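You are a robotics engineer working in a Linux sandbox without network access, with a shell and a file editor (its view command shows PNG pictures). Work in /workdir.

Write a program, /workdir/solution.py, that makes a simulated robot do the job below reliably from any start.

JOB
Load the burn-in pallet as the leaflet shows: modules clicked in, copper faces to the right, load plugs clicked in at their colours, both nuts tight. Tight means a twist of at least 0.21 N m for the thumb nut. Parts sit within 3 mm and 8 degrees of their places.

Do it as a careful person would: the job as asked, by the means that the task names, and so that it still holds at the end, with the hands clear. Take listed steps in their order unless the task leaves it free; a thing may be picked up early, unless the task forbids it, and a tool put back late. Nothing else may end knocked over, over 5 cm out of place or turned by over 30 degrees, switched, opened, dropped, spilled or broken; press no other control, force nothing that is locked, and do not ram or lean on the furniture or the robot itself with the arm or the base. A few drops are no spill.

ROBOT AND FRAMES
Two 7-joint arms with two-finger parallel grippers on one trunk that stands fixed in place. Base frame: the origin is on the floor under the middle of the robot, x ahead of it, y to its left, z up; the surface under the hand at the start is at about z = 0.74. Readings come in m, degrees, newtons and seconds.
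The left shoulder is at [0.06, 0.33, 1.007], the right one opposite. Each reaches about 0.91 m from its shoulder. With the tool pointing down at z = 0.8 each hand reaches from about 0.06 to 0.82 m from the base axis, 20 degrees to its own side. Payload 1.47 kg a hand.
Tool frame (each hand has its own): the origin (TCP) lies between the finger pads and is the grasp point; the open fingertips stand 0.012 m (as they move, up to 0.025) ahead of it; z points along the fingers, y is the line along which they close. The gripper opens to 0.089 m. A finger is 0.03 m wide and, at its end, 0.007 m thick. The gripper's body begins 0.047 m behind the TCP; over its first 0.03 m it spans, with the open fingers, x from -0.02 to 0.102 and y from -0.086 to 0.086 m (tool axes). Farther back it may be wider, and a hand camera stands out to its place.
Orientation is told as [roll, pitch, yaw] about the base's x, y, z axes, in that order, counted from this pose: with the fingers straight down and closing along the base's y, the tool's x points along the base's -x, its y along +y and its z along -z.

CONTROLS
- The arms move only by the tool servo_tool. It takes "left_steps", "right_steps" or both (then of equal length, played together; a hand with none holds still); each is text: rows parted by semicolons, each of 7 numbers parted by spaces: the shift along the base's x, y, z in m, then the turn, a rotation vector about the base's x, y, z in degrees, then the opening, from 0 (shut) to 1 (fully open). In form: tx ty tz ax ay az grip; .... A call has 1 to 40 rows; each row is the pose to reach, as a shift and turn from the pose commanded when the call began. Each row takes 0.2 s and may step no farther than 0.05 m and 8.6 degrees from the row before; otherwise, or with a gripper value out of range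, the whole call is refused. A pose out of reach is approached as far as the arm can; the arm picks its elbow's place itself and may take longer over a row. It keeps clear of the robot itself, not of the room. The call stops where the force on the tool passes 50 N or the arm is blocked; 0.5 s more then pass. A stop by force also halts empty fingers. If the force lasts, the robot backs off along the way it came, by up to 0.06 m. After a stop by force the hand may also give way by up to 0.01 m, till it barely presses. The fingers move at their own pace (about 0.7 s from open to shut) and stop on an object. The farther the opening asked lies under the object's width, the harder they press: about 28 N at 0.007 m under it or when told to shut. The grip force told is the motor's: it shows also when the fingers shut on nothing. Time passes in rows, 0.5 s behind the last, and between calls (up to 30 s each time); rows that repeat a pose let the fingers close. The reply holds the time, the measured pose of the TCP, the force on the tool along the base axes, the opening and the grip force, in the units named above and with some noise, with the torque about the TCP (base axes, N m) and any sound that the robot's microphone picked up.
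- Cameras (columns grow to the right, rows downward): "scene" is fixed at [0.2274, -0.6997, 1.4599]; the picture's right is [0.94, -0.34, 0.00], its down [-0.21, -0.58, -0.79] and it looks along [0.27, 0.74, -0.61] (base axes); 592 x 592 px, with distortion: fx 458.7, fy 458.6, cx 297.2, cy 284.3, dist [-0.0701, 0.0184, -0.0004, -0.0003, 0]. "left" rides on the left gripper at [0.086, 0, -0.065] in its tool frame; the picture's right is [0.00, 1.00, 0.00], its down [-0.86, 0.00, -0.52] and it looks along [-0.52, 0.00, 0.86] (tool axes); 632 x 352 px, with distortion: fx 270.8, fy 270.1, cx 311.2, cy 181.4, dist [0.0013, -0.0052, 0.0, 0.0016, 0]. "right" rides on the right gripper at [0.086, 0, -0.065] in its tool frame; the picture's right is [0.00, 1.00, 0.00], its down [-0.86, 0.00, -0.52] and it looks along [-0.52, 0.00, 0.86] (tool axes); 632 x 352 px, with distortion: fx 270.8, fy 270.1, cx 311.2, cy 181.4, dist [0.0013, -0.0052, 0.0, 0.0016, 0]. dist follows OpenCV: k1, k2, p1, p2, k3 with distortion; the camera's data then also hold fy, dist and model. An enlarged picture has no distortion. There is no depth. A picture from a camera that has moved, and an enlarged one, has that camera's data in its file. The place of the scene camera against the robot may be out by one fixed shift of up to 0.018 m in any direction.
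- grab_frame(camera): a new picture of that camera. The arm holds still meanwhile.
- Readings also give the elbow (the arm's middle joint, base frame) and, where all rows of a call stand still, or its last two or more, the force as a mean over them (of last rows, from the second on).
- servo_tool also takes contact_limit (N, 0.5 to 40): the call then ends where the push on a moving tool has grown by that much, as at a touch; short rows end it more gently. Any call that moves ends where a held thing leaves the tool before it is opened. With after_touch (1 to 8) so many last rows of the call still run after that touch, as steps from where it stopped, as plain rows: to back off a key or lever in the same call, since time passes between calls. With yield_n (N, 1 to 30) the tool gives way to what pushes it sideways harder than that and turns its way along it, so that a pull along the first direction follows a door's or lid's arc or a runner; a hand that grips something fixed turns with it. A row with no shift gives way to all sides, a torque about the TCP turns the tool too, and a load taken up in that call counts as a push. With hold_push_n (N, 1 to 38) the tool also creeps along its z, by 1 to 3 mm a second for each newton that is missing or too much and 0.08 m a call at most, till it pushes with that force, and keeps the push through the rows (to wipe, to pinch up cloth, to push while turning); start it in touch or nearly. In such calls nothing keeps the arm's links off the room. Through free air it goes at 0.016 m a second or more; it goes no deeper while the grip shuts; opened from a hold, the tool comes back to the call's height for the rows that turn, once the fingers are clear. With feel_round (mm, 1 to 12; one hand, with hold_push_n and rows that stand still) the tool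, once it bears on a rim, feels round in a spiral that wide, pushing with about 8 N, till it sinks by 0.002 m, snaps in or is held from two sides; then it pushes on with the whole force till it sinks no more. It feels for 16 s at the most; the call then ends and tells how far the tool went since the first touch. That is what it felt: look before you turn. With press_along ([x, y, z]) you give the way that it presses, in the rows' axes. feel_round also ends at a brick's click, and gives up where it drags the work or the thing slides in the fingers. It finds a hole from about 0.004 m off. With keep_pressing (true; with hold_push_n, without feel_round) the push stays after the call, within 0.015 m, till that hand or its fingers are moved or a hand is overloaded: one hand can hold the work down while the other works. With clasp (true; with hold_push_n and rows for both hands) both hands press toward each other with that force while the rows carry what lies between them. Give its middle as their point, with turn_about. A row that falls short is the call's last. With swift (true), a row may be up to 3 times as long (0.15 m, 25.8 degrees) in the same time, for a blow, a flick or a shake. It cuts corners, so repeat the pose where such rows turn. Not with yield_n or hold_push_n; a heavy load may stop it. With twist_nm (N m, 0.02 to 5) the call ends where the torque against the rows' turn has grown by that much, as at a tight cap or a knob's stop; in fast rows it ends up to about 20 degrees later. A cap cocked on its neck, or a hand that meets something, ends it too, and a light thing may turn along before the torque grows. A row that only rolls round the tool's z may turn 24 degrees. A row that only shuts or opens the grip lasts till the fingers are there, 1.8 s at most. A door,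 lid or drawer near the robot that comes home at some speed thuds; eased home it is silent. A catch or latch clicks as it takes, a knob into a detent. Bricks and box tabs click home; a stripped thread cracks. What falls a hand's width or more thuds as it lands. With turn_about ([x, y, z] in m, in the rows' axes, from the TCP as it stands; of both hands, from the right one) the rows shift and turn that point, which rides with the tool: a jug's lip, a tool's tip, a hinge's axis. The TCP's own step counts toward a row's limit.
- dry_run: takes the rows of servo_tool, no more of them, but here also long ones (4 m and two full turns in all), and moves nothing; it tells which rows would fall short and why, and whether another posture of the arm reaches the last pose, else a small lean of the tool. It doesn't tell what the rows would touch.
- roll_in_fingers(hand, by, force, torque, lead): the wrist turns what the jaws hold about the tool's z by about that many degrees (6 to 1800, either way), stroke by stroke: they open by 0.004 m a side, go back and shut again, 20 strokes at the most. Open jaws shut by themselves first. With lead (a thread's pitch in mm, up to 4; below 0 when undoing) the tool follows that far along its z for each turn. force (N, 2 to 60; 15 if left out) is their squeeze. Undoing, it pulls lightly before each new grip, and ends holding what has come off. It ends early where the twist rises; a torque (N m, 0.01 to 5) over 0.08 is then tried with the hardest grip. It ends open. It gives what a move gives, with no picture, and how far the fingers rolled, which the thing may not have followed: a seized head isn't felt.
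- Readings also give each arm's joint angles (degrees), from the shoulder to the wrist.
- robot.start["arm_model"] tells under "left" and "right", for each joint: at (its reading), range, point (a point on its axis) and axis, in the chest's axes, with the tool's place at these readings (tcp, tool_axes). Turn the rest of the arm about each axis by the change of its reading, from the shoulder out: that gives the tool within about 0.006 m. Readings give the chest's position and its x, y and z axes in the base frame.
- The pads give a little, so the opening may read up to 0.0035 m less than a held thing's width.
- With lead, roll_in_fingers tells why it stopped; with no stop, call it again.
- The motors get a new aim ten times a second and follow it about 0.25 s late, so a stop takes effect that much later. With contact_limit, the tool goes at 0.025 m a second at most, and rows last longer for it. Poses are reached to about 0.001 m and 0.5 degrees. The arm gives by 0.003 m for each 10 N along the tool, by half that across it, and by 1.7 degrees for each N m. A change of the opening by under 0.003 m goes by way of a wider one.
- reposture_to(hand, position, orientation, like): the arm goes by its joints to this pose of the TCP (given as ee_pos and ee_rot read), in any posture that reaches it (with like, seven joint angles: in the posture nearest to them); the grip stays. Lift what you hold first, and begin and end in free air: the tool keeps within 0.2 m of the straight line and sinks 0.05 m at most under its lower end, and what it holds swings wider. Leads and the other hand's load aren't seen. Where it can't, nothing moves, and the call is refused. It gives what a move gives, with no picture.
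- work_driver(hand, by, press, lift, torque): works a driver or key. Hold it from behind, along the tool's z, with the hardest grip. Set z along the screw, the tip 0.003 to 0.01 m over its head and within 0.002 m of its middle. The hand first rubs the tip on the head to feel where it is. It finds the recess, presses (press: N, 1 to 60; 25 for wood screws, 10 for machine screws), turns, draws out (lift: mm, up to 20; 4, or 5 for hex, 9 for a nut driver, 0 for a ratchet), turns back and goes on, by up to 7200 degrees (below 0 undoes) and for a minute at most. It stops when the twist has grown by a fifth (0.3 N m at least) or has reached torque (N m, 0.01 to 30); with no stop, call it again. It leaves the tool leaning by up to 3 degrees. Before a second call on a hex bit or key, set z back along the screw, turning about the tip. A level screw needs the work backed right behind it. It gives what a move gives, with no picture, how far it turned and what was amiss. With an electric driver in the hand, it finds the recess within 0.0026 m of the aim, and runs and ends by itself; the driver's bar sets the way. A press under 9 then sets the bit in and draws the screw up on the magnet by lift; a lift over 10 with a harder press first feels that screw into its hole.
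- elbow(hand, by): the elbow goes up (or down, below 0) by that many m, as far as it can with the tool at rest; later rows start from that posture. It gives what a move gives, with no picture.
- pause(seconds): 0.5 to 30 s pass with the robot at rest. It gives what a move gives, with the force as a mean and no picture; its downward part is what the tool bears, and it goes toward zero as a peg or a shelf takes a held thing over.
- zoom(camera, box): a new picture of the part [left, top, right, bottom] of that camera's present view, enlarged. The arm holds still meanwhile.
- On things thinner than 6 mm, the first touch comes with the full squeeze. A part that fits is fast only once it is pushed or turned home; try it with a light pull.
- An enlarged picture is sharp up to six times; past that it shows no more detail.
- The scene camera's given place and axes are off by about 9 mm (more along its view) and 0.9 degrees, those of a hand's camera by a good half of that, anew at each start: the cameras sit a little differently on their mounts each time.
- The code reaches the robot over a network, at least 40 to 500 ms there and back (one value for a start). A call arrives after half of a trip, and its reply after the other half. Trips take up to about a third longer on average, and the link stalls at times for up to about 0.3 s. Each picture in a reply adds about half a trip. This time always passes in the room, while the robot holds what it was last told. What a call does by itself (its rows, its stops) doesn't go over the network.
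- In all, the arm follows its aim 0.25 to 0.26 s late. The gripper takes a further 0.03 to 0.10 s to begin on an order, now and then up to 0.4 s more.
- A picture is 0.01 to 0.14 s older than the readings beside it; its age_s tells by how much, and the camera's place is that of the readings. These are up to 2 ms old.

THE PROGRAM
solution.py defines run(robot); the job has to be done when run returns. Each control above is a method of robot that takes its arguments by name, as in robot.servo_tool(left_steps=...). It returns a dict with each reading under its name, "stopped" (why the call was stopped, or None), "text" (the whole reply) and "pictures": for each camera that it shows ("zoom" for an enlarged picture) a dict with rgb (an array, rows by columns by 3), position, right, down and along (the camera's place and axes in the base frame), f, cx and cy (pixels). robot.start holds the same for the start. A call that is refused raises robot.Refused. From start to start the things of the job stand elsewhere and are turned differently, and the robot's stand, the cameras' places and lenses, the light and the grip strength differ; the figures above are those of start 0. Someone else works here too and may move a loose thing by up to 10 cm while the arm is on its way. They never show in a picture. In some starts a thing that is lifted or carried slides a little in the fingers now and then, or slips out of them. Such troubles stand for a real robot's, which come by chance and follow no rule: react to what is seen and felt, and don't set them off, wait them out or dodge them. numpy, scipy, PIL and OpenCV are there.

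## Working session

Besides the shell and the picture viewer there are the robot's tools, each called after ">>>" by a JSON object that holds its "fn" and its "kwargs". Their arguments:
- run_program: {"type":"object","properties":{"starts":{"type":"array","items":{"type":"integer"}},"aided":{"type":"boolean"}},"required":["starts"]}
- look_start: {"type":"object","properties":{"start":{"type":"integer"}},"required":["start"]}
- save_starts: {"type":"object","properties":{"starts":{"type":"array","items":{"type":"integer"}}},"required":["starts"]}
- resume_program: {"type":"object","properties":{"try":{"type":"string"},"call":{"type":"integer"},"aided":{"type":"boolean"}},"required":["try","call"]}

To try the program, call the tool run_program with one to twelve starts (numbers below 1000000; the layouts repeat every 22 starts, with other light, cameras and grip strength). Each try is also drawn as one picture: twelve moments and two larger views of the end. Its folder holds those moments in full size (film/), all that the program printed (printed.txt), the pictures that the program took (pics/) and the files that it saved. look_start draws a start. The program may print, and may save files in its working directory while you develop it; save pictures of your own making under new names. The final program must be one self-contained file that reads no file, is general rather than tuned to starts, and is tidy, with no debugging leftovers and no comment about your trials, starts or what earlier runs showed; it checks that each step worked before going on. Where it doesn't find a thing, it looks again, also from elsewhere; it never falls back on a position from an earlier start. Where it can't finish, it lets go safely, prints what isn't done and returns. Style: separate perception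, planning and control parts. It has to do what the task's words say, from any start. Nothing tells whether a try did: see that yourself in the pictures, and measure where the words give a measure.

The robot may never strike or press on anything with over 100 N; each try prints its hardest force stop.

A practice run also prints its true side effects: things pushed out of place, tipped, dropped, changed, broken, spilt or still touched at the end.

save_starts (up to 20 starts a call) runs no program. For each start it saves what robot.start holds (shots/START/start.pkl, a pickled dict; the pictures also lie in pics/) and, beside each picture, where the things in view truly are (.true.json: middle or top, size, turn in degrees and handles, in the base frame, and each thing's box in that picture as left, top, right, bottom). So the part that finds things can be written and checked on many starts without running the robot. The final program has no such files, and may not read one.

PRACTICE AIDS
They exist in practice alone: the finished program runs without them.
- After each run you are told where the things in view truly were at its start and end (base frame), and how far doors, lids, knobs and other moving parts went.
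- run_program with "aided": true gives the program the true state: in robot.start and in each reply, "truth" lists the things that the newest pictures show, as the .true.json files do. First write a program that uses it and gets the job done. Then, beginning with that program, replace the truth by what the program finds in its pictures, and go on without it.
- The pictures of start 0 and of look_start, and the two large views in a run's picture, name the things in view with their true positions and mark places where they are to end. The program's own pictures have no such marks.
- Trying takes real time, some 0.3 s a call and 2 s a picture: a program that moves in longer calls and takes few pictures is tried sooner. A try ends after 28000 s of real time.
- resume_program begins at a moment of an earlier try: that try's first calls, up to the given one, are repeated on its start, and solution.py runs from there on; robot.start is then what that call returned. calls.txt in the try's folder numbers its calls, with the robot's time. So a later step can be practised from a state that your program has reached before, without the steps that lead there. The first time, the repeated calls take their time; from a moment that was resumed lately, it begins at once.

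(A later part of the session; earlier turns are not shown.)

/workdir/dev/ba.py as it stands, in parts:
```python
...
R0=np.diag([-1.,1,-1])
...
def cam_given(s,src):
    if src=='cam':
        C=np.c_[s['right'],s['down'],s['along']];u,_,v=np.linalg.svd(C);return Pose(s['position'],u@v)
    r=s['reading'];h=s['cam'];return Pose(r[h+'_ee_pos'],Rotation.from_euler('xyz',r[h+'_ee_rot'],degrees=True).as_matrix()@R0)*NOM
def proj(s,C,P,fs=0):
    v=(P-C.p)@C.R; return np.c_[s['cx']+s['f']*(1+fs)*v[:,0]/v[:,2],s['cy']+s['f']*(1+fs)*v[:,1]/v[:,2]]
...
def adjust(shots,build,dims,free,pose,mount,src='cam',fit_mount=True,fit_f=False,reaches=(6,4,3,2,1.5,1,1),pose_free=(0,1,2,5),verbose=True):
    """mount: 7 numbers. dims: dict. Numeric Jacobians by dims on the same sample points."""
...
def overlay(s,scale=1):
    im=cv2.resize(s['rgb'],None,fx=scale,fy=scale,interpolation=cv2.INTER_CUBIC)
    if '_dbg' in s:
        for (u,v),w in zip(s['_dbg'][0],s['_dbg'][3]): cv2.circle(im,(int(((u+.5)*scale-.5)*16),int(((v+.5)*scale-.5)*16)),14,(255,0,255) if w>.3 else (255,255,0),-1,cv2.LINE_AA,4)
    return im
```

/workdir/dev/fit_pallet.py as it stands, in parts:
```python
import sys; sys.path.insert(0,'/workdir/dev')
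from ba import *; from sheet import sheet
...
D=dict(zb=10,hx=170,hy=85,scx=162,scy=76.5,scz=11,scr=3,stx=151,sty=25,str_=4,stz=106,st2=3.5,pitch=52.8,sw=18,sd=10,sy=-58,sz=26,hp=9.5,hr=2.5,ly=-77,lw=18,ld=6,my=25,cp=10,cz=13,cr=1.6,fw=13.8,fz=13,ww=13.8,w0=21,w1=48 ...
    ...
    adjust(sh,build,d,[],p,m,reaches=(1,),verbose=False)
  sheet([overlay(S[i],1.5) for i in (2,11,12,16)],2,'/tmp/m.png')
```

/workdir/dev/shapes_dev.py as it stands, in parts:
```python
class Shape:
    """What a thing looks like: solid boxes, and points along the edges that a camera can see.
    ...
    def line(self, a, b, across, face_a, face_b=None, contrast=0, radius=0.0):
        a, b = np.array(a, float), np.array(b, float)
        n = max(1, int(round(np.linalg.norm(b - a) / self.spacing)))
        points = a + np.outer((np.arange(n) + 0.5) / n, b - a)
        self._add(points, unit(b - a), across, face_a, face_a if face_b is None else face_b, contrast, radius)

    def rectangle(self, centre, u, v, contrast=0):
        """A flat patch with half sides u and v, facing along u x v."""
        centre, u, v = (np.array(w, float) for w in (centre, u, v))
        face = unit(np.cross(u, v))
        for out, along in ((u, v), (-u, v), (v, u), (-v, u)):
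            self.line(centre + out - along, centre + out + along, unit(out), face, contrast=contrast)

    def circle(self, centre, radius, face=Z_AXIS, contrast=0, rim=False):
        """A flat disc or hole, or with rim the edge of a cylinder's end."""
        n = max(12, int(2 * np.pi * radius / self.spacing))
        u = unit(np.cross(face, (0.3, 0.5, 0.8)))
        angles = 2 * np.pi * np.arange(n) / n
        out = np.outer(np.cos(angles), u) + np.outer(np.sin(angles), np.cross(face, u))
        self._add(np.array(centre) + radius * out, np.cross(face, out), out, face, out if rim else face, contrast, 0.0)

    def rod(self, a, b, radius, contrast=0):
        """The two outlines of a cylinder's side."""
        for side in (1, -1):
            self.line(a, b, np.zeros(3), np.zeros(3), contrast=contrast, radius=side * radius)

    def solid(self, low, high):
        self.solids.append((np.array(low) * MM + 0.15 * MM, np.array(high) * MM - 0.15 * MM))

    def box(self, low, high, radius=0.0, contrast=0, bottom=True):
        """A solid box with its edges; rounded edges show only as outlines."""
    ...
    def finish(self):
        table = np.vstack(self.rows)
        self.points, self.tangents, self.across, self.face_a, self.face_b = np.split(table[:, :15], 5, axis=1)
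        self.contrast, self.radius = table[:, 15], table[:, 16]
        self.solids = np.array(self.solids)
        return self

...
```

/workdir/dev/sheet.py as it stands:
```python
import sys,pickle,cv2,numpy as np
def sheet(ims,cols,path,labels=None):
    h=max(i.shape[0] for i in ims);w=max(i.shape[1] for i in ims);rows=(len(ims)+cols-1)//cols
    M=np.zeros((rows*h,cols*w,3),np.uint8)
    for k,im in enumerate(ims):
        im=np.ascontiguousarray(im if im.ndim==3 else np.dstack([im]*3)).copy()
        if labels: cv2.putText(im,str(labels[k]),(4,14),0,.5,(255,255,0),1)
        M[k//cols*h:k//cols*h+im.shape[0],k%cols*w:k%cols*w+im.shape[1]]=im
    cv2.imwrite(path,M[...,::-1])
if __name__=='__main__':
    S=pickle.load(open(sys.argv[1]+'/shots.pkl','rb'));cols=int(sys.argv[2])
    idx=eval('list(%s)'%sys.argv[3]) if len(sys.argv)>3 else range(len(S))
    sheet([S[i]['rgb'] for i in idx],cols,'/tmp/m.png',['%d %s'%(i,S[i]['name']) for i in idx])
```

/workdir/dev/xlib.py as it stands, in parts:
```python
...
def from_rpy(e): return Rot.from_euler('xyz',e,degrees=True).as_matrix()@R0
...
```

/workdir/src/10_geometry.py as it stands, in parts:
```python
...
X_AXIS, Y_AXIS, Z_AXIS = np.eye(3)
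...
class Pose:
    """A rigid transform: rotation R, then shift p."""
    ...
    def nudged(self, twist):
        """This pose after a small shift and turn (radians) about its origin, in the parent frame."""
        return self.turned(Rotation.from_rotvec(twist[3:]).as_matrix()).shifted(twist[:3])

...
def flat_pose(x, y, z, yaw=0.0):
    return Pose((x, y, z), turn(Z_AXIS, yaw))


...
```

>>> {"fn": "run_program", "kwargs": {"starts": [22], "aided": true}}

```text
start 22: the program ran to its end; ended at 187 s after 143 calls; force stops 0; side effects: none; picture: runs/005_start22/film.png
truly, at the start (base frame, m): burn-in pallet middle [0.604, 0.122, 0.793], turned -91.0 degrees; locking bar middle [0.723, 0.13, 0.746], turned -90.0 degrees; heat sink middle [0.424, 0.116, 0.767], turned -30.0 degrees; heat sink middle [0.424, 0.03, 0.767], turned -160.0 degrees; heat sink middle [0.317, -0.151, 0.767], turned 35.0 degrees; heat sink middle [0.789, -0.317, 0.767], turned 173.0 degrees; heat sink middle [0.776, -0.17, 0.767], turned -174.0 degrees; long sleeve middle [0.604, 0.51, 0.773], turned -125.0 degrees; long sleeve middle [0.767, 0.259, 0.773], turned 113.0 degrees; power module middle [0.368, 0.27, 0.761], turned 160.0 degrees; power module middle [0.489, 0.388, 0.761], turned 87.0 degrees; power module middle [0.466, 0.542, 0.761], turned -68.0 degrees; power module middle [0.65, 0.357, 0.761], turned -95.0 degrees; power module middle [0.657, 0.455, 0.761], turned -101.0 degrees; white load plug middle [0.566, -0.109, 0.748], turned -125.0 degrees; yellow load plug middle [0.563, -0.308, 0.748], turned 82.0 degrees
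truly, at the end (base frame, m): burn-in pallet middle [0.604, 0.122, 0.793], turned -91.0 degrees; locking bar middle [0.723, 0.13, 0.746], turned -90.0 degrees; heat sink middle [0.424, 0.116, 0.767], turned -30.0 degrees; heat sink middle [0.424, 0.03, 0.767], turned -160.0 degrees; heat sink middle [0.317, -0.151, 0.767], turned 35.0 degrees; heat sink middle [0.789, -0.317, 0.767], turned 173.0 degrees; heat sink middle [0.776, -0.17, 0.767], turned -174.0 degrees; long sleeve middle [0.604, 0.51, 0.773], turned -125.0 degrees; long sleeve middle [0.767, 0.259, 0.773], turned 113.0 degrees; power module middle [0.368, 0.27, 0.761], turned 160.0 degrees; power module middle [0.489, 0.388, 0.761], turned 87.0 degrees; power module middle [0.466, 0.542, 0.761], turned -68.0 degrees; power module middle [0.65, 0.357, 0.761], turned -95.0 degrees; power module middle [0.657, 0.455, 0.761], turned -101.0 degrees; white load plug middle [0.566, -0.109, 0.748], turned -125.0 degrees; yellow load plug middle [0.563, -0.308, 0.748], turned 82.0 degrees
```

```bash
cd /workdir; grep -c . runs/005_start22/log.txt; grep -i "reach\|stop" runs/005_start22/log.txt | cut -c1-400; python3 -c "
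import pickle
S=pickle.load(open('runs/005_start22/shots.pkl','rb'));print([(i,s['name']) for i,s in enumerate(S)])"
```

```text
54
move right t 16.2 [0.5881, 0.1064, 0.8963] [-2.6, -4.8, -114.4] F [0.3, 1.0, 0.1] None T [0.0, 0.01, 0.01] w 0.0887 0.0 q [39.7, 65.9, -0.9, 25.3, 1.0, 94.3, -26.2]   {'right hand out of reach, approached as far as the arm can': 'row 8 (row 8: the arm is stretched; short by 0.007 m and 7.0 degrees)'}
move right t 34.3 [0.7168, -0.1555, 0.8749] [-0.1, -7.7, -159.9] F [0.2, -0.1, 0.7] None T [0.02, 0.01, -0.01] w 0.0887 0.1 q [17.9, 68.8, -13.5, 23.6, 11.6, 95.8, -7.6]   {'right hand out of reach, approached as far as the arm can': 'row 5 (row 5: the arm is stretched; short by 0.01 m and 2.0 degrees)'}
[(0, 'cal'), (1, 'cal'), (2, 'cal'), (3, 'cal'), (4, 'nut'), (5, 'nutw'), (6, 'nut'), (7, 'nutw'), (8, 'rack'), (9, 'rack'), (10, 'rack'), (11, 'plug'), (12, 'plug'), (13, 'plug'), (14, 'plug'), (15, 'sink'), (16, 'sink'), (17, 'sink'), (18, 'sink'), (19, 'grip'), (20, 'grip'), (21, 'own'), (22, 'grip'), (23, 'grip'), (24, 'own'), (25, 'grip'), (26, 'grip'), (27, 'own'), (28, 'grip'), (29, 'grip'), (30, 'own'), (31, 'grip'), (32, 'grip'), (33, 'own'), (34, 'grip'), (35, 'grip'), (36, 'own'), (37, 'cal'), (38, 'cal'), (39, 'cal'), (40, 'cal'), (41, 'mod'), (42, 'mod'), (43, 'mod'), (44, 'mod'), (45, 'mod'), (46, 'sleeve'), (47, 'sleeve'), (48, 'sleeve'), (49, 'bar'), (50, 'bar'), (51, 'bar'), (52, 'bar'), (53, 'stud'), (54, 'leaflet'), (55, 'leaflet')]
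```

```bash
cd /workdir; cat > dev/cal22.py <<'EOF'
import sys; sys.path.insert(0,'/workdir/dev')
from fit_pallet import *
D.update(zb=12,scz=12.9,stz=104,sz=27.6,cz=16.1,fz=15.5,wz=31.9,hx=168.8,hy=83.9)
S=pickle.load(open('runs/005_start22/shots.pkl','rb'));M={}
for h,idx in (('right',range(4)),('left',range(37,41))):
    d,p,M[h]=adjust([S[i] for i in idx],build,D,[],flat_pose(.604,.122,.74,-91),np.zeros(7),reaches=(10,8,6,6,4,4,3,3,2,2,1,1,1),pose_free=(0,1,2,5))
pickle.dump(M,open('dev/m22.pkl','wb'))
def plane(s,F,xr,yr,res):
    X,Y=np.meshgrid(np.arange(xr[0],xr[1],res),np.arange(yr[0],yr[1],res))
    P=F(np.c_[X.ravel(),Y.ravel(),0*X.ravel()]*1e-3);C=cam_given(s,'cam')*Pose().nudged(M[s['cam']][:6])
    uv=proj(s,C,P).reshape(*X.shape,2).astype('f4');im=cv2.remap(s['rgb'],uv[...,0],uv[...,1],cv2.INTER_CUBIC)
    im=(255*(im/255.)**.55).astype('u1');ov=im.copy()
    for x in range(int(xr[0]),int(xr[1]),20): cv2.line(ov,(int((x-xr[0])/res),0),(int((x-xr[0])/res),2000),(255,0,0));cv2.putText(im,str(x),(int((x-xr[0])/res),26),0,.33,(255,255,0))
    for y in range(int(yr[0]),int(yr[1]),20): cv2.line(ov,(0,int((y-yr[0])/res)),(2000,int((y-yr[0])/res)),(255,0,0));cv2.putText(im,str(y),(0,int((y-yr[0])/res)),0,.33,(255,255,0))
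    return cv2.addWeighted(im,.75,ov,.25,0)
ims=[];lab=[]
for i,ax,xr,yr,res in ((22,0,(-100,140),(-180,60),.4),(25,1,(-120,120),(-180,60),.4),(28,1,(-120,120),(-180,60),.4),(23,0,(-40,120),(-100,40),.27),(26,1,(-80,80),(-100,40),.27),(29,1,(-80,80),(-100,40),.27)):
    s=S[i];r=s['reading'];T=Pose(r['left_ee_pos'],Rotation.from_euler('xyz',r['left_ee_rot'],degrees=True).as_matrix()@R0)
    u=np.eye(3)[ax];F=T*Pose(R=np.c_[u,Z_AXIS,np.cross(u,Z_AXIS)])
    ims.append(plane(s,F,xr,yr,res));lab.append('w=%.4f'%r['left_gripper_width'])
sheet(ims,3,'/tmp/m.png',lab)
EOF
python3 dev/cal22.py
```

```text
pose [0.604  0.1222 0.7415] [ -0.      -0.     -90.7199] mount mm [-0.105  -0.8694  6.3222] deg [ 0.2768 -0.0144 -0.3986] f 0.0
{}
[0.15, 0.14, 0.15, 0.13]
pose [0.6038 0.1231 0.7409] [ -0.      -0.     -90.5996] mount mm [-1.7798  2.0728  4.8315] deg [ 0.0415  0.646  -0.3791] f 0.0
{}
[0.27, 0.26, 0.15, 0.27]
```

View /tmp/m.png

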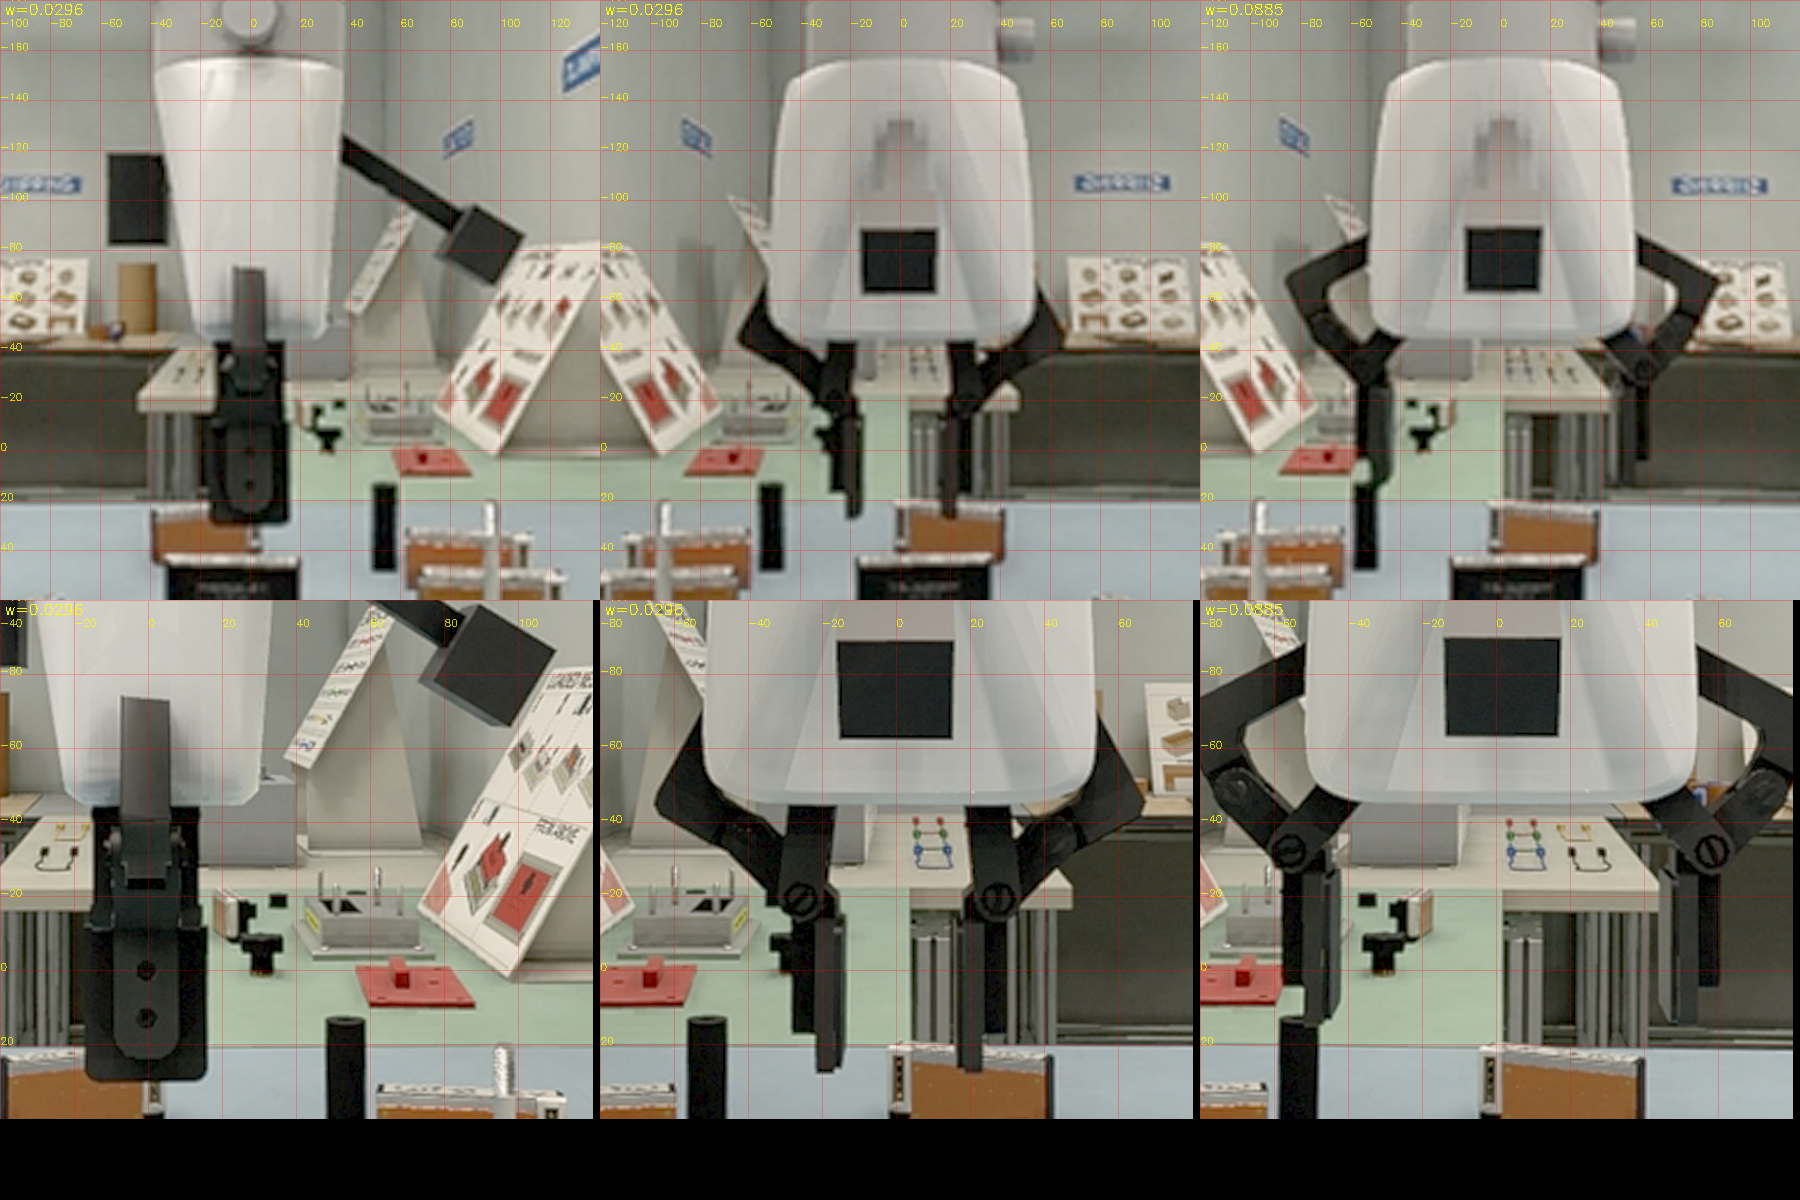

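```bash
cd /workdir; python3 dev/sheet.py runs/005_start22 3 "[4,8,9,15,42,44,46,47,50,53,54,24]"
```

```text
(no output)
```

View /tmp/m.png

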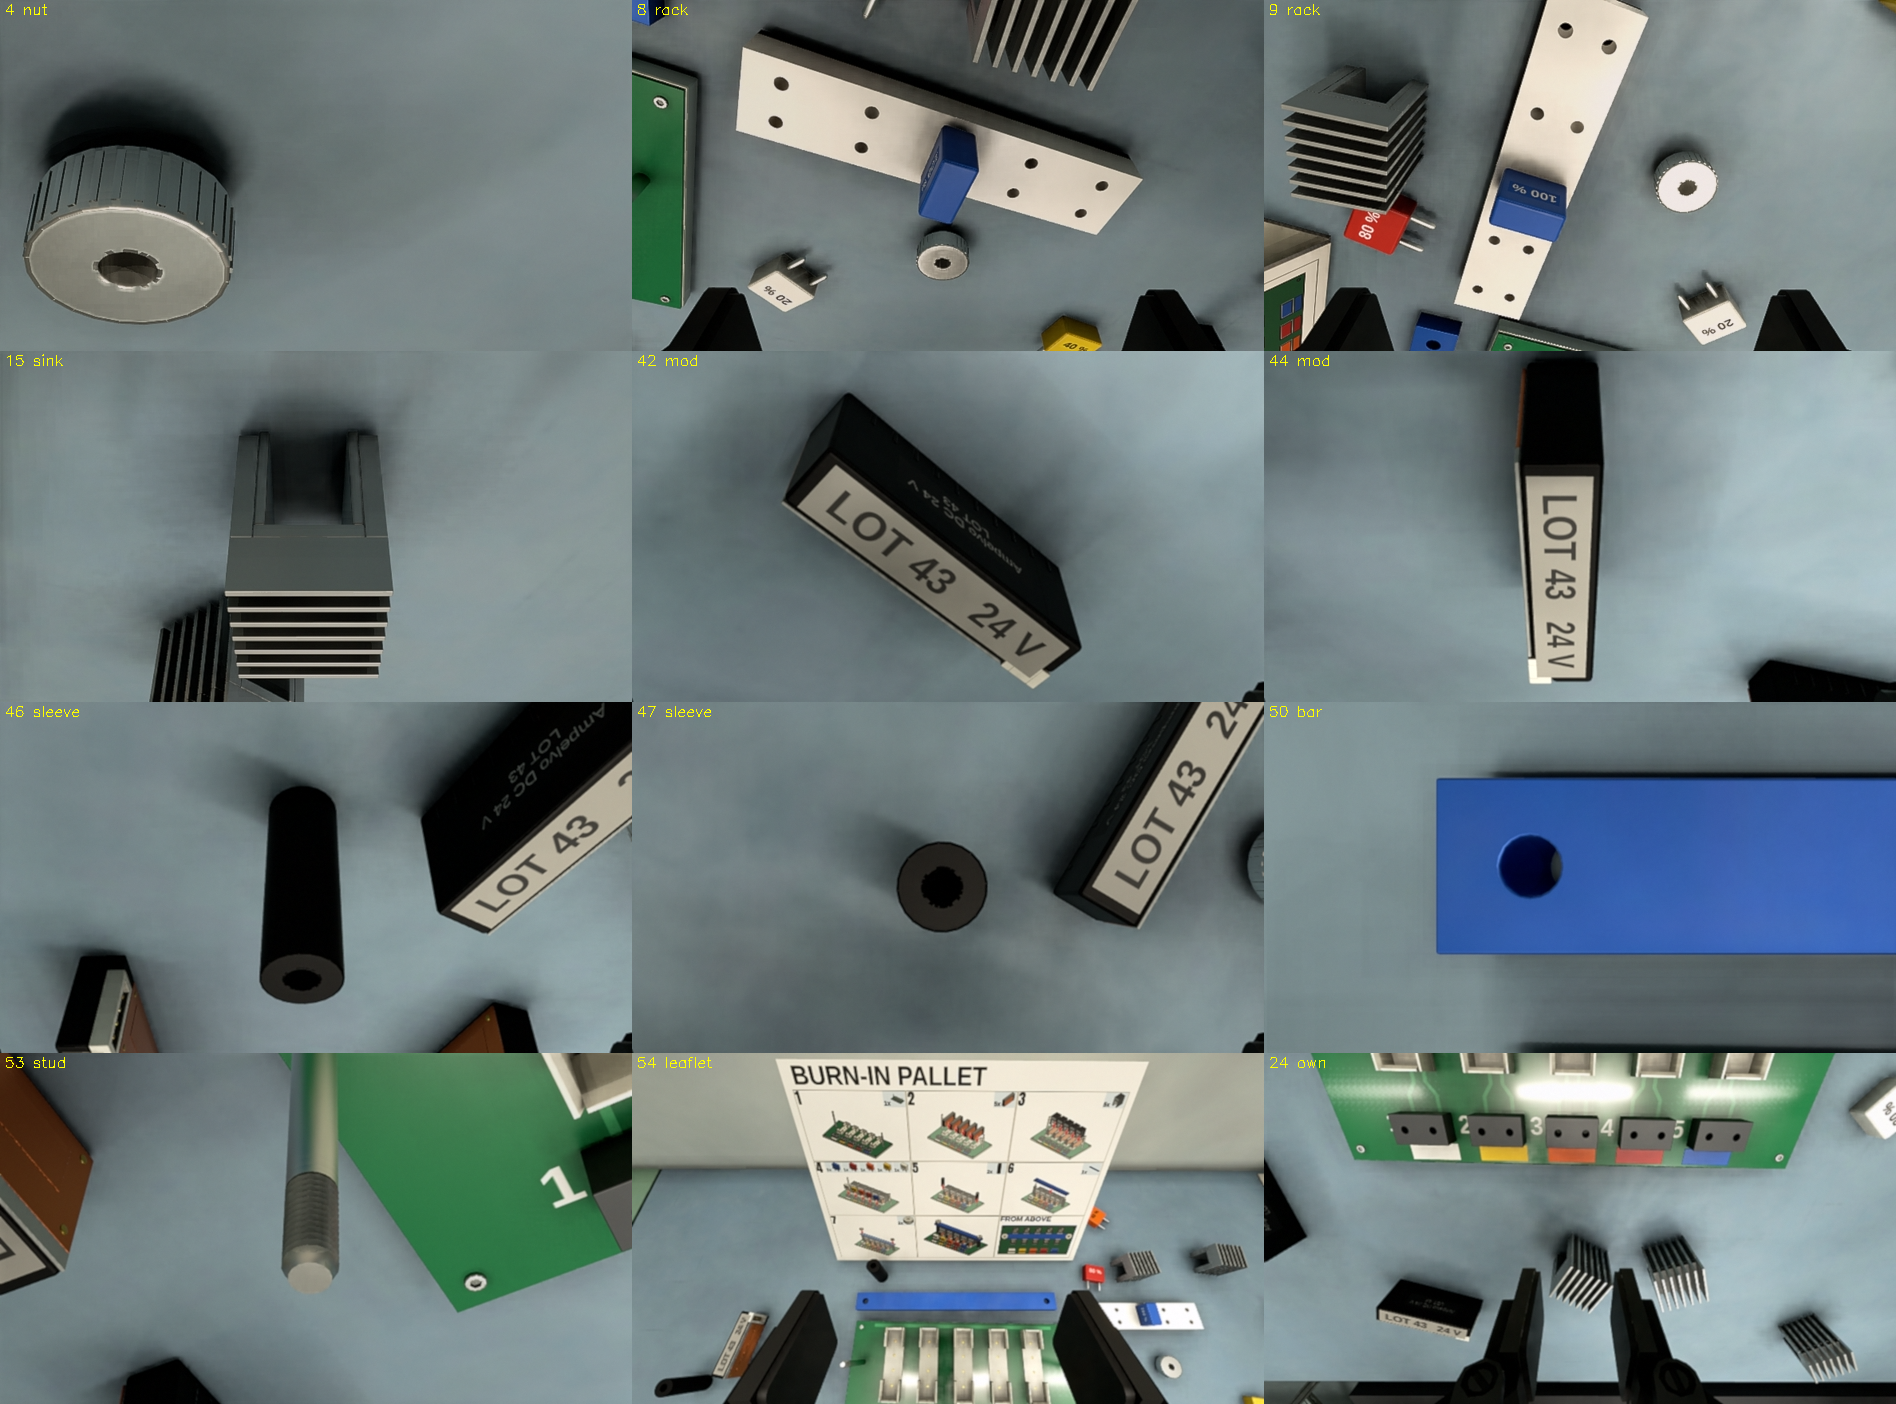

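```bash
cd /workdir; cat > dev/fit_parts.py <<'EOF'
import sys; sys.path.insert(0,'/workdir/dev')
from ba import *; from sheet import sheet
S=pickle.load(open('runs/005_start22/shots.pkl','rb'));M=pickle.load(open('dev/m22.pkl','rb'))
G=lambda d:type('D',(),d)
def module(d):
    g=G(d);s=Shape(2.017);s.box((-g.a,-g.l,0),(9,g.l,g.h),radius=1)
    s.rectangle((g.lx,g.ly,g.h),(g.lw,0,0),(0,g.ll,0),contrast=-1)
    s.line((g.cx,g.c0,g.h),(g.cx,g.c1,g.h),X_AXIS,Z_AXIS);s.line((4,g.c1,g.h),(10,g.c1,g.h),Y_AXIS,Z_AXIS);s.line((8,g.c0,g.h),(10,g.c0,g.h),-Y_AXIS,Z_AXIS,contrast=-1)
    s.line((g.px,-44,g.h-1),(g.px,30,g.h-1),X_AXIS,Z_AXIS)
    return s.finish()
def sink(d):
    g=G(d);s=Shape(2.017)
    for i in range(-3,4):
        y=i*g.p;s.solid((-g.w,y-g.t,38),(g.w,y+g.t,g.h))
        for k in (-1,1):
            s.solid(*sorted([(k*13,y-g.t,0),(k*g.w,y+g.t,38)]))
            s.line((-g.w,y+k*g.t,g.h),(g.w,y+k*g.t,g.h),k*Y_AXIS,Z_AXIS,contrast=-1)
            s.line((k*g.w,y-g.t,g.h),(k*g.w,y+g.t,g.h),k*X_AXIS,Z_AXIS)
    e=3*g.p+g.t
    s.solid((-13,-20,g.cz),(13,20,38))
    for k in (-1,1):
        s.solid(*sorted([(k*g.c,-20,0),(k*13,20,38)]))
        for m in (-1,1):
            s.line((k*g.w,m*e,0),(k*g.w,m*e,g.h),k*X_AXIS,m*Y_AXIS)
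            s.line((k*g.c,m*e,3),(k*g.c,m*e,g.cz),-k*X_AXIS,m*Y_AXIS)
            s.line((k*g.c,m*e,0),(k*g.w,m*e,0),-Z_AXIS,m*Y_AXIS)
        s.line((-g.c,k*e,g.cz),(g.c,k*e,g.cz),-Z_AXIS,k*Y_AXIS)
    return s.finish()
def plug(d):   # lying: x width, y toward the top end, z up
    g=G(d);s=Shape(1.517);s.box((-g.w,-g.l,0),(g.w,g.l,g.h),radius=g.r)
    for k in (-1,1):
        s.rod((k*g.p,-g.l-1,g.pz),(k*g.p,-g.l-10,g.pz),g.pr)
        s.line((k*g.p-.5,-g.e,g.pz),(k*g.p+.5,-g.e,g.pz),-Y_AXIS,Z_AXIS)
    return s.finish()
def cyl(d):
    g=G(d);s=Shape(1.517);s.circle((0,0,g.h),g.r,rim=True);s.circle((0,0,g.h),g.hr,contrast=1);s.circle((0,0,0),g.r,-Z_AXIS,rim=True);s.rod((0,0,1),(0,0,g.h-1),g.r);k=g.r*.7;s.solid((-k,-k,0),(k,k,g.h))
    return s.finish()
def rack(d):
    g=G(d);s=Shape(2.517);s.solid((-g.w,-g.l,0),(g.w,g.l,g.h));s.rectangle((0,0,g.h),(g.w,0,0),(0,g.l,0),contrast=-1)
    for i in (-2,-1,1,2):
        for k in (-1,1): s.circle((k*9.5,i*g.p,g.h),g.hr,contrast=1)
    s.box((-16,-8,g.h),(16,8,g.top),radius=1.5,bottom=False)
    return s.finish()
def bar(d):
    g=G(d);s=Shape(3.017);s.solid((-g.l,-g.w,0),(g.l,g.w,g.h));s.rectangle((0,0,g.h),(g.l,0,0),(0,g.w,0))
    for k in (-1,1): s.circle((k*g.p,0,g.h),g.hr,contrast=1)
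    return s.finish()
def ray(s,uv,z):
    C=cam_given(s,'cam')*Pose().nudged(M[s['cam']][:6]);v=C.R@[(uv[0]-s['cx'])/s['f'],(uv[1]-s['cy'])/s['f'],1];return C.p+v*(z-C.p[2])/v[2]
n=ray(S[4],(130,268),.753);k=ray(S[8],(310,195),.79);print(n,k)
jobs=[(module,dict(a=9,l=45,h=42,lx=0,ly=0,lw=7.5,ll=41,cx=10.5,c0=32,c1=45,px=10),flat_pose(.489,.388,.741,87),range(41,46),'a l h lx ly lw ll cx c0 c1 px'),
(sink,dict(p=6.5,t=.8,w=19,h=54,c=10,cz=35),flat_pose(.424,.03,.741,-160),range(15,19),'p t w h c cz'),
(plug,dict(w=16,l=14,h=16,r=1.5,p=9.5,pz=8,pr=2,e=28),flat_pose(.570,-.309,.741,-98),range(11,15),'w l h p pz pr e'),
(cyl,dict(r=13,h=12,hr=4),flat_pose(n[0],n[1],.741),(4,5,6,7,8,9,10),'r h hr'),
(cyl,dict(r=11,h=66,hr=5),flat_pose(.604,.51,.741),(46,47,48),'r h hr'),
(rack,dict(w=20,l=92,h=21,p=38,hr=3,top=49),flat_pose(k[0],k[1],.741,0),(8,9,10),'w l h p hr top'),
(bar,dict(l=165,w=14,h=12,p=150,hr=5),flat_pose(.723,.13,.741,-90),(49,50,51,52,54),'l w h p hr')]
ims=[]
for b,d,p,idx,free in jobs:
    print(b.__name__);sh=[S[i] for i in idx];m=M[sh[0]['cam']];pf=(0,1) if b is cyl else (0,1,5)
    _,p,_=adjust(sh,b,d,[],p,m,fit_mount=False,reaches=(5,4,3,2,2) if b is not sink else (2,2,2),pose_free=pf,verbose=False)
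    adjust(sh,b,d,free.split(),p,m,fit_mount=False,reaches=(3,2,2,1.5,1,1,1) if b is not sink else (1.5,1.5,1,1),pose_free=pf)
    ims+=[overlay(s) for s in sh[:2]]
sheet(ims[:12],3,'/tmp/m.png')
EOF
python3 dev/fit_parts.py
```

```text
[ 0.6211 -0.1842  0.753 ] [ 0.6982 -0.1627  0.79  ]
module
pose [0.4881 0.3891 0.741 ] [ 0.      0.     87.6245] mount mm [-1.7798  2.0728  4.8315] deg [ 0.0415  0.646  -0.3791] f 0.0
{'a': 9.96, 'l': 44.62, 'h': 40.11, 'lx': -0.03, 'ly': 0.08, 'lw': 7.59, 'll': 41.13, 'cx': 9.78, 'c0': 31.53, 'c1': 44.81, 'px': 8.83}
[0.1, 0.16, 0.09, 0.12, 0.18]
sink
pose [0.4242 0.0302 0.741 ] [  -0.       -0.     -159.8728] mount mm [-0.105  -0.8694  6.3222] deg [ 0.2768 -0.0144 -0.3986] f 0.0
{'p': 6.48, 't': 0.9, 'w': 18.86, 'h': 52.76, 'c': 10.76, 'cz': 33.08}
[0.05, 0.07, 0.27, 0.14]
plug
pose [ 0.5699 -0.3092  0.741 ] [ -0.      -0.     -97.4055] mount mm [-0.105  -0.8694  6.3222] deg [ 0.2768 -0.0144 -0.3986] f 0.0
{'w': 15.82, 'l': 13.87, 'h': 14.61, 'p': 9.47, 'pz': 7.99, 'pr': 0.62, 'e': 27.51}
[0.07, 0.06, 0.06, 0.17]
cyl
pose [ 0.6248 -0.1899  0.741 ] [0. 0. 0.] mount mm [-0.105  -0.8694  6.3222] deg [ 0.2768 -0.0144 -0.3986] f 0.0
{'r': 14.34, 'h': 16.38, 'hr': 4.41}
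[0.3, 0.24, 0.08, 0.15, 0.2, 0.18, 0.1]
cyl
pose [0.6031 0.5099 0.741 ] [0. 0. 0.] mount mm [-1.7798  2.0728  4.8315] deg [ 0.0415  0.646  -0.3791] f 0.0
{'r': 10.85, 'h': 64.26, 'hr': 4.79}
[0.06, 0.21, 0.05]
rack
pose [ 0.6979 -0.1649  0.741 ] [0.     0.     0.2415] mount mm [-0.105  -0.8694  6.3222] deg [ 0.2768 -0.0144 -0.3986] f 0.0
{'w': 19.96, 'l': 91.9, 'h': 19.46, 'p': 37.98, 'hr': 2.94, 'top': 47.09}
[0.07, 0.09, 0.04]
bar
pose [0.7222 0.1307 0.741 ] [  0.       0.     -89.6553] mount mm [-1.7798  2.0728  4.8315] deg [ 0.0415  0.646  -0.3791] f 0.0
{'l': 163.84, 'w': 13.75, 'h': 10.64, 'p': 149.22, 'hr': 4.45}
[0.2, 0.23, 0.13, 0.3, 0.13]
```

View /tmp/m.png

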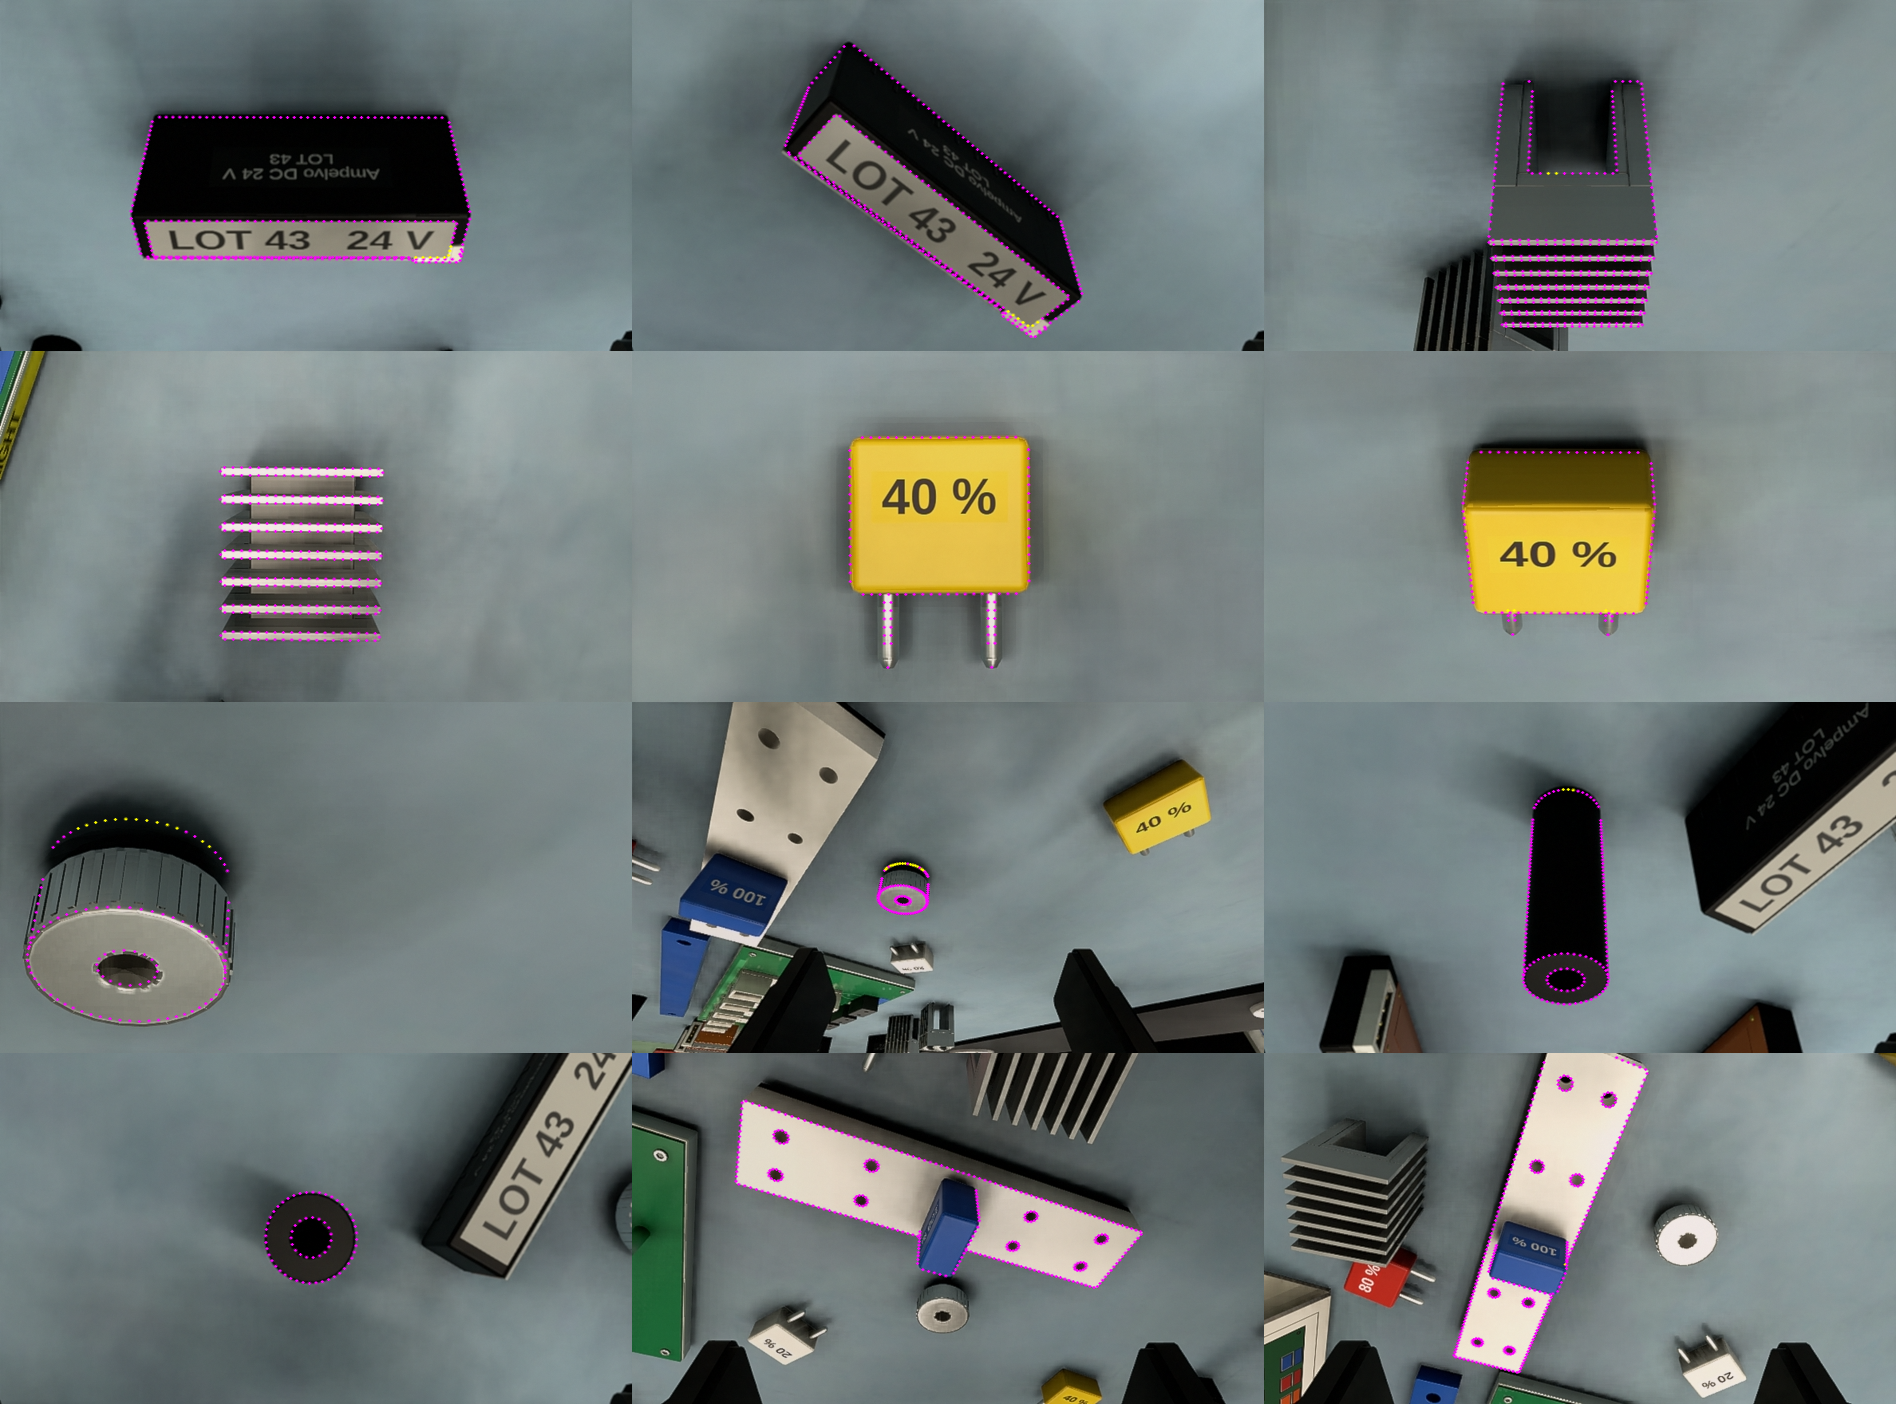

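```bash
cd /workdir; cat > dev/o2.py <<'EOF'
import sys; sys.path.insert(0,'dev')
from xlib import *
A=[];B=[]
for i in range(20):
    s=pickle.load(open(f'shots/{i}/start.pkl','rb'))
    for h in('left','right'):
        R=from_rpy(s[h+'_ee_rot']);q=s['pictures'][h];m=s['arm_model'][h]
        A.append(np.r_[R.T@(q['position']-s[h+'_ee_pos'])*1e3,R.T@q['along'],R.T@q['right']])
        B.append((np.array(m['tcp'])+s['chest position']-s[h+'_ee_pos'])*1e3)
A=np.array(A);print(A.mean(0),A.std(0),np.mean(B,0),np.std(B,0))
S=pickle.load(open('runs/005_start22/shots.pkl','rb'))
for s in S[::2]:
    r=s['reading'];h=s['cam'];R=from_rpy(r[h+'_ee_rot']);p=np.array(r[h+'_ee_pos'])
    if s['name'] not in('grip','own'): print(h,r['time_s'],p,np.round(r[h+'_ee_rot']),((s['position']-R@[.0862,0,-.0645]-p)*1e3).round(1))
EOF
python3 dev/o2.py
```

```text
[ 86.2507  -0.0537 -64.0901  -0.5173   0.0001   0.8558   0.0004   1.       0.0001] [0.3781 0.3676 0.4761 0.0007 0.001  0.0004 0.0012 0.     0.0008] [ 0.02   -0.1275  0.0275] [0.1552 0.1789 0.1304]
right 9.2 [0.5313 0.0492 0.9526] [  -0.   31. -145.] [-0.1 -0.4  0.1]
right 17.4 [0.5881 0.1068 0.8971] [  -2.   -5. -114.] [ 0.3 -0.2  0.1]
right 26.6 [ 0.6249 -0.2287  0.8221] [  0. -20. 130.] [ 0.2 -0.2  0.2]
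right 31.4 [ 0.5673 -0.2181  0.8144] [   0.   31. -160.] [ 0.2 -0.2  0.2]
right 35.4 [ 0.7172 -0.1556  0.8753] [  -0.   -8. -160.] [ 0.2 -0.3  0.2]
right 44.5 [ 0.64   -0.17    0.8804] [ -0.  31. 180.] [-0.2 -0.1  0.1]
right 51.4 [ 0.5935 -0.3136  0.832 ] [ -0. -15. 172.] [ 0.2 -0.1  0.3]
right 59.8 [ 0.5581 -0.3125  0.8376] [-0. -0. 40.] [ 0.2 -0.1 -0.2]
right 67.5 [0.412  0.0592 0.8628] [ -0.  25. 110.] [0.3 0.1 0.1]
right 75.5 [0.4425 0.0622 0.8569] [   0.  -15. -120.] [0.2 0.1 0. ]
left 124.6 [0.5817 0.2064 0.9236] [   0.    5. -115.] [-0.2  0.5 -0.9]
left 133.7 [0.5536 0.1337 0.9225] [-0.  5. 75.] [-0.9  0.1 -0.9]
left 140.8 [0.5016 0.3758 0.8654] [  0.   0. 130.] [-0.6  0.6 -1. ]
left 148.3 [0.5334 0.384  0.8589] [ -0. -15. 177.] [-0.4  0.6 -0.9]
left 157.5 [0.6464 0.5242 0.8711] [  -0.  -15. -160.] [-0.3  0.5 -1. ]
left 165.9 [0.6095 0.4935 0.8792] [  0.   0. 110.] [-0.5  0.1 -1.2]
left 170.4 [0.6821 0.1286 0.8677] [  0.  31. 180.] [-0.8  0.7 -1. ]
left 174.8 [0.7158 0.1456 0.8689] [ -0.  20. 120.] [-0.8  0.3 -1.2]
left 183.3 [0.6484 0.1515 1.0986] [   0.   55. -180.] [-0.7  0.6 -0.7]
```

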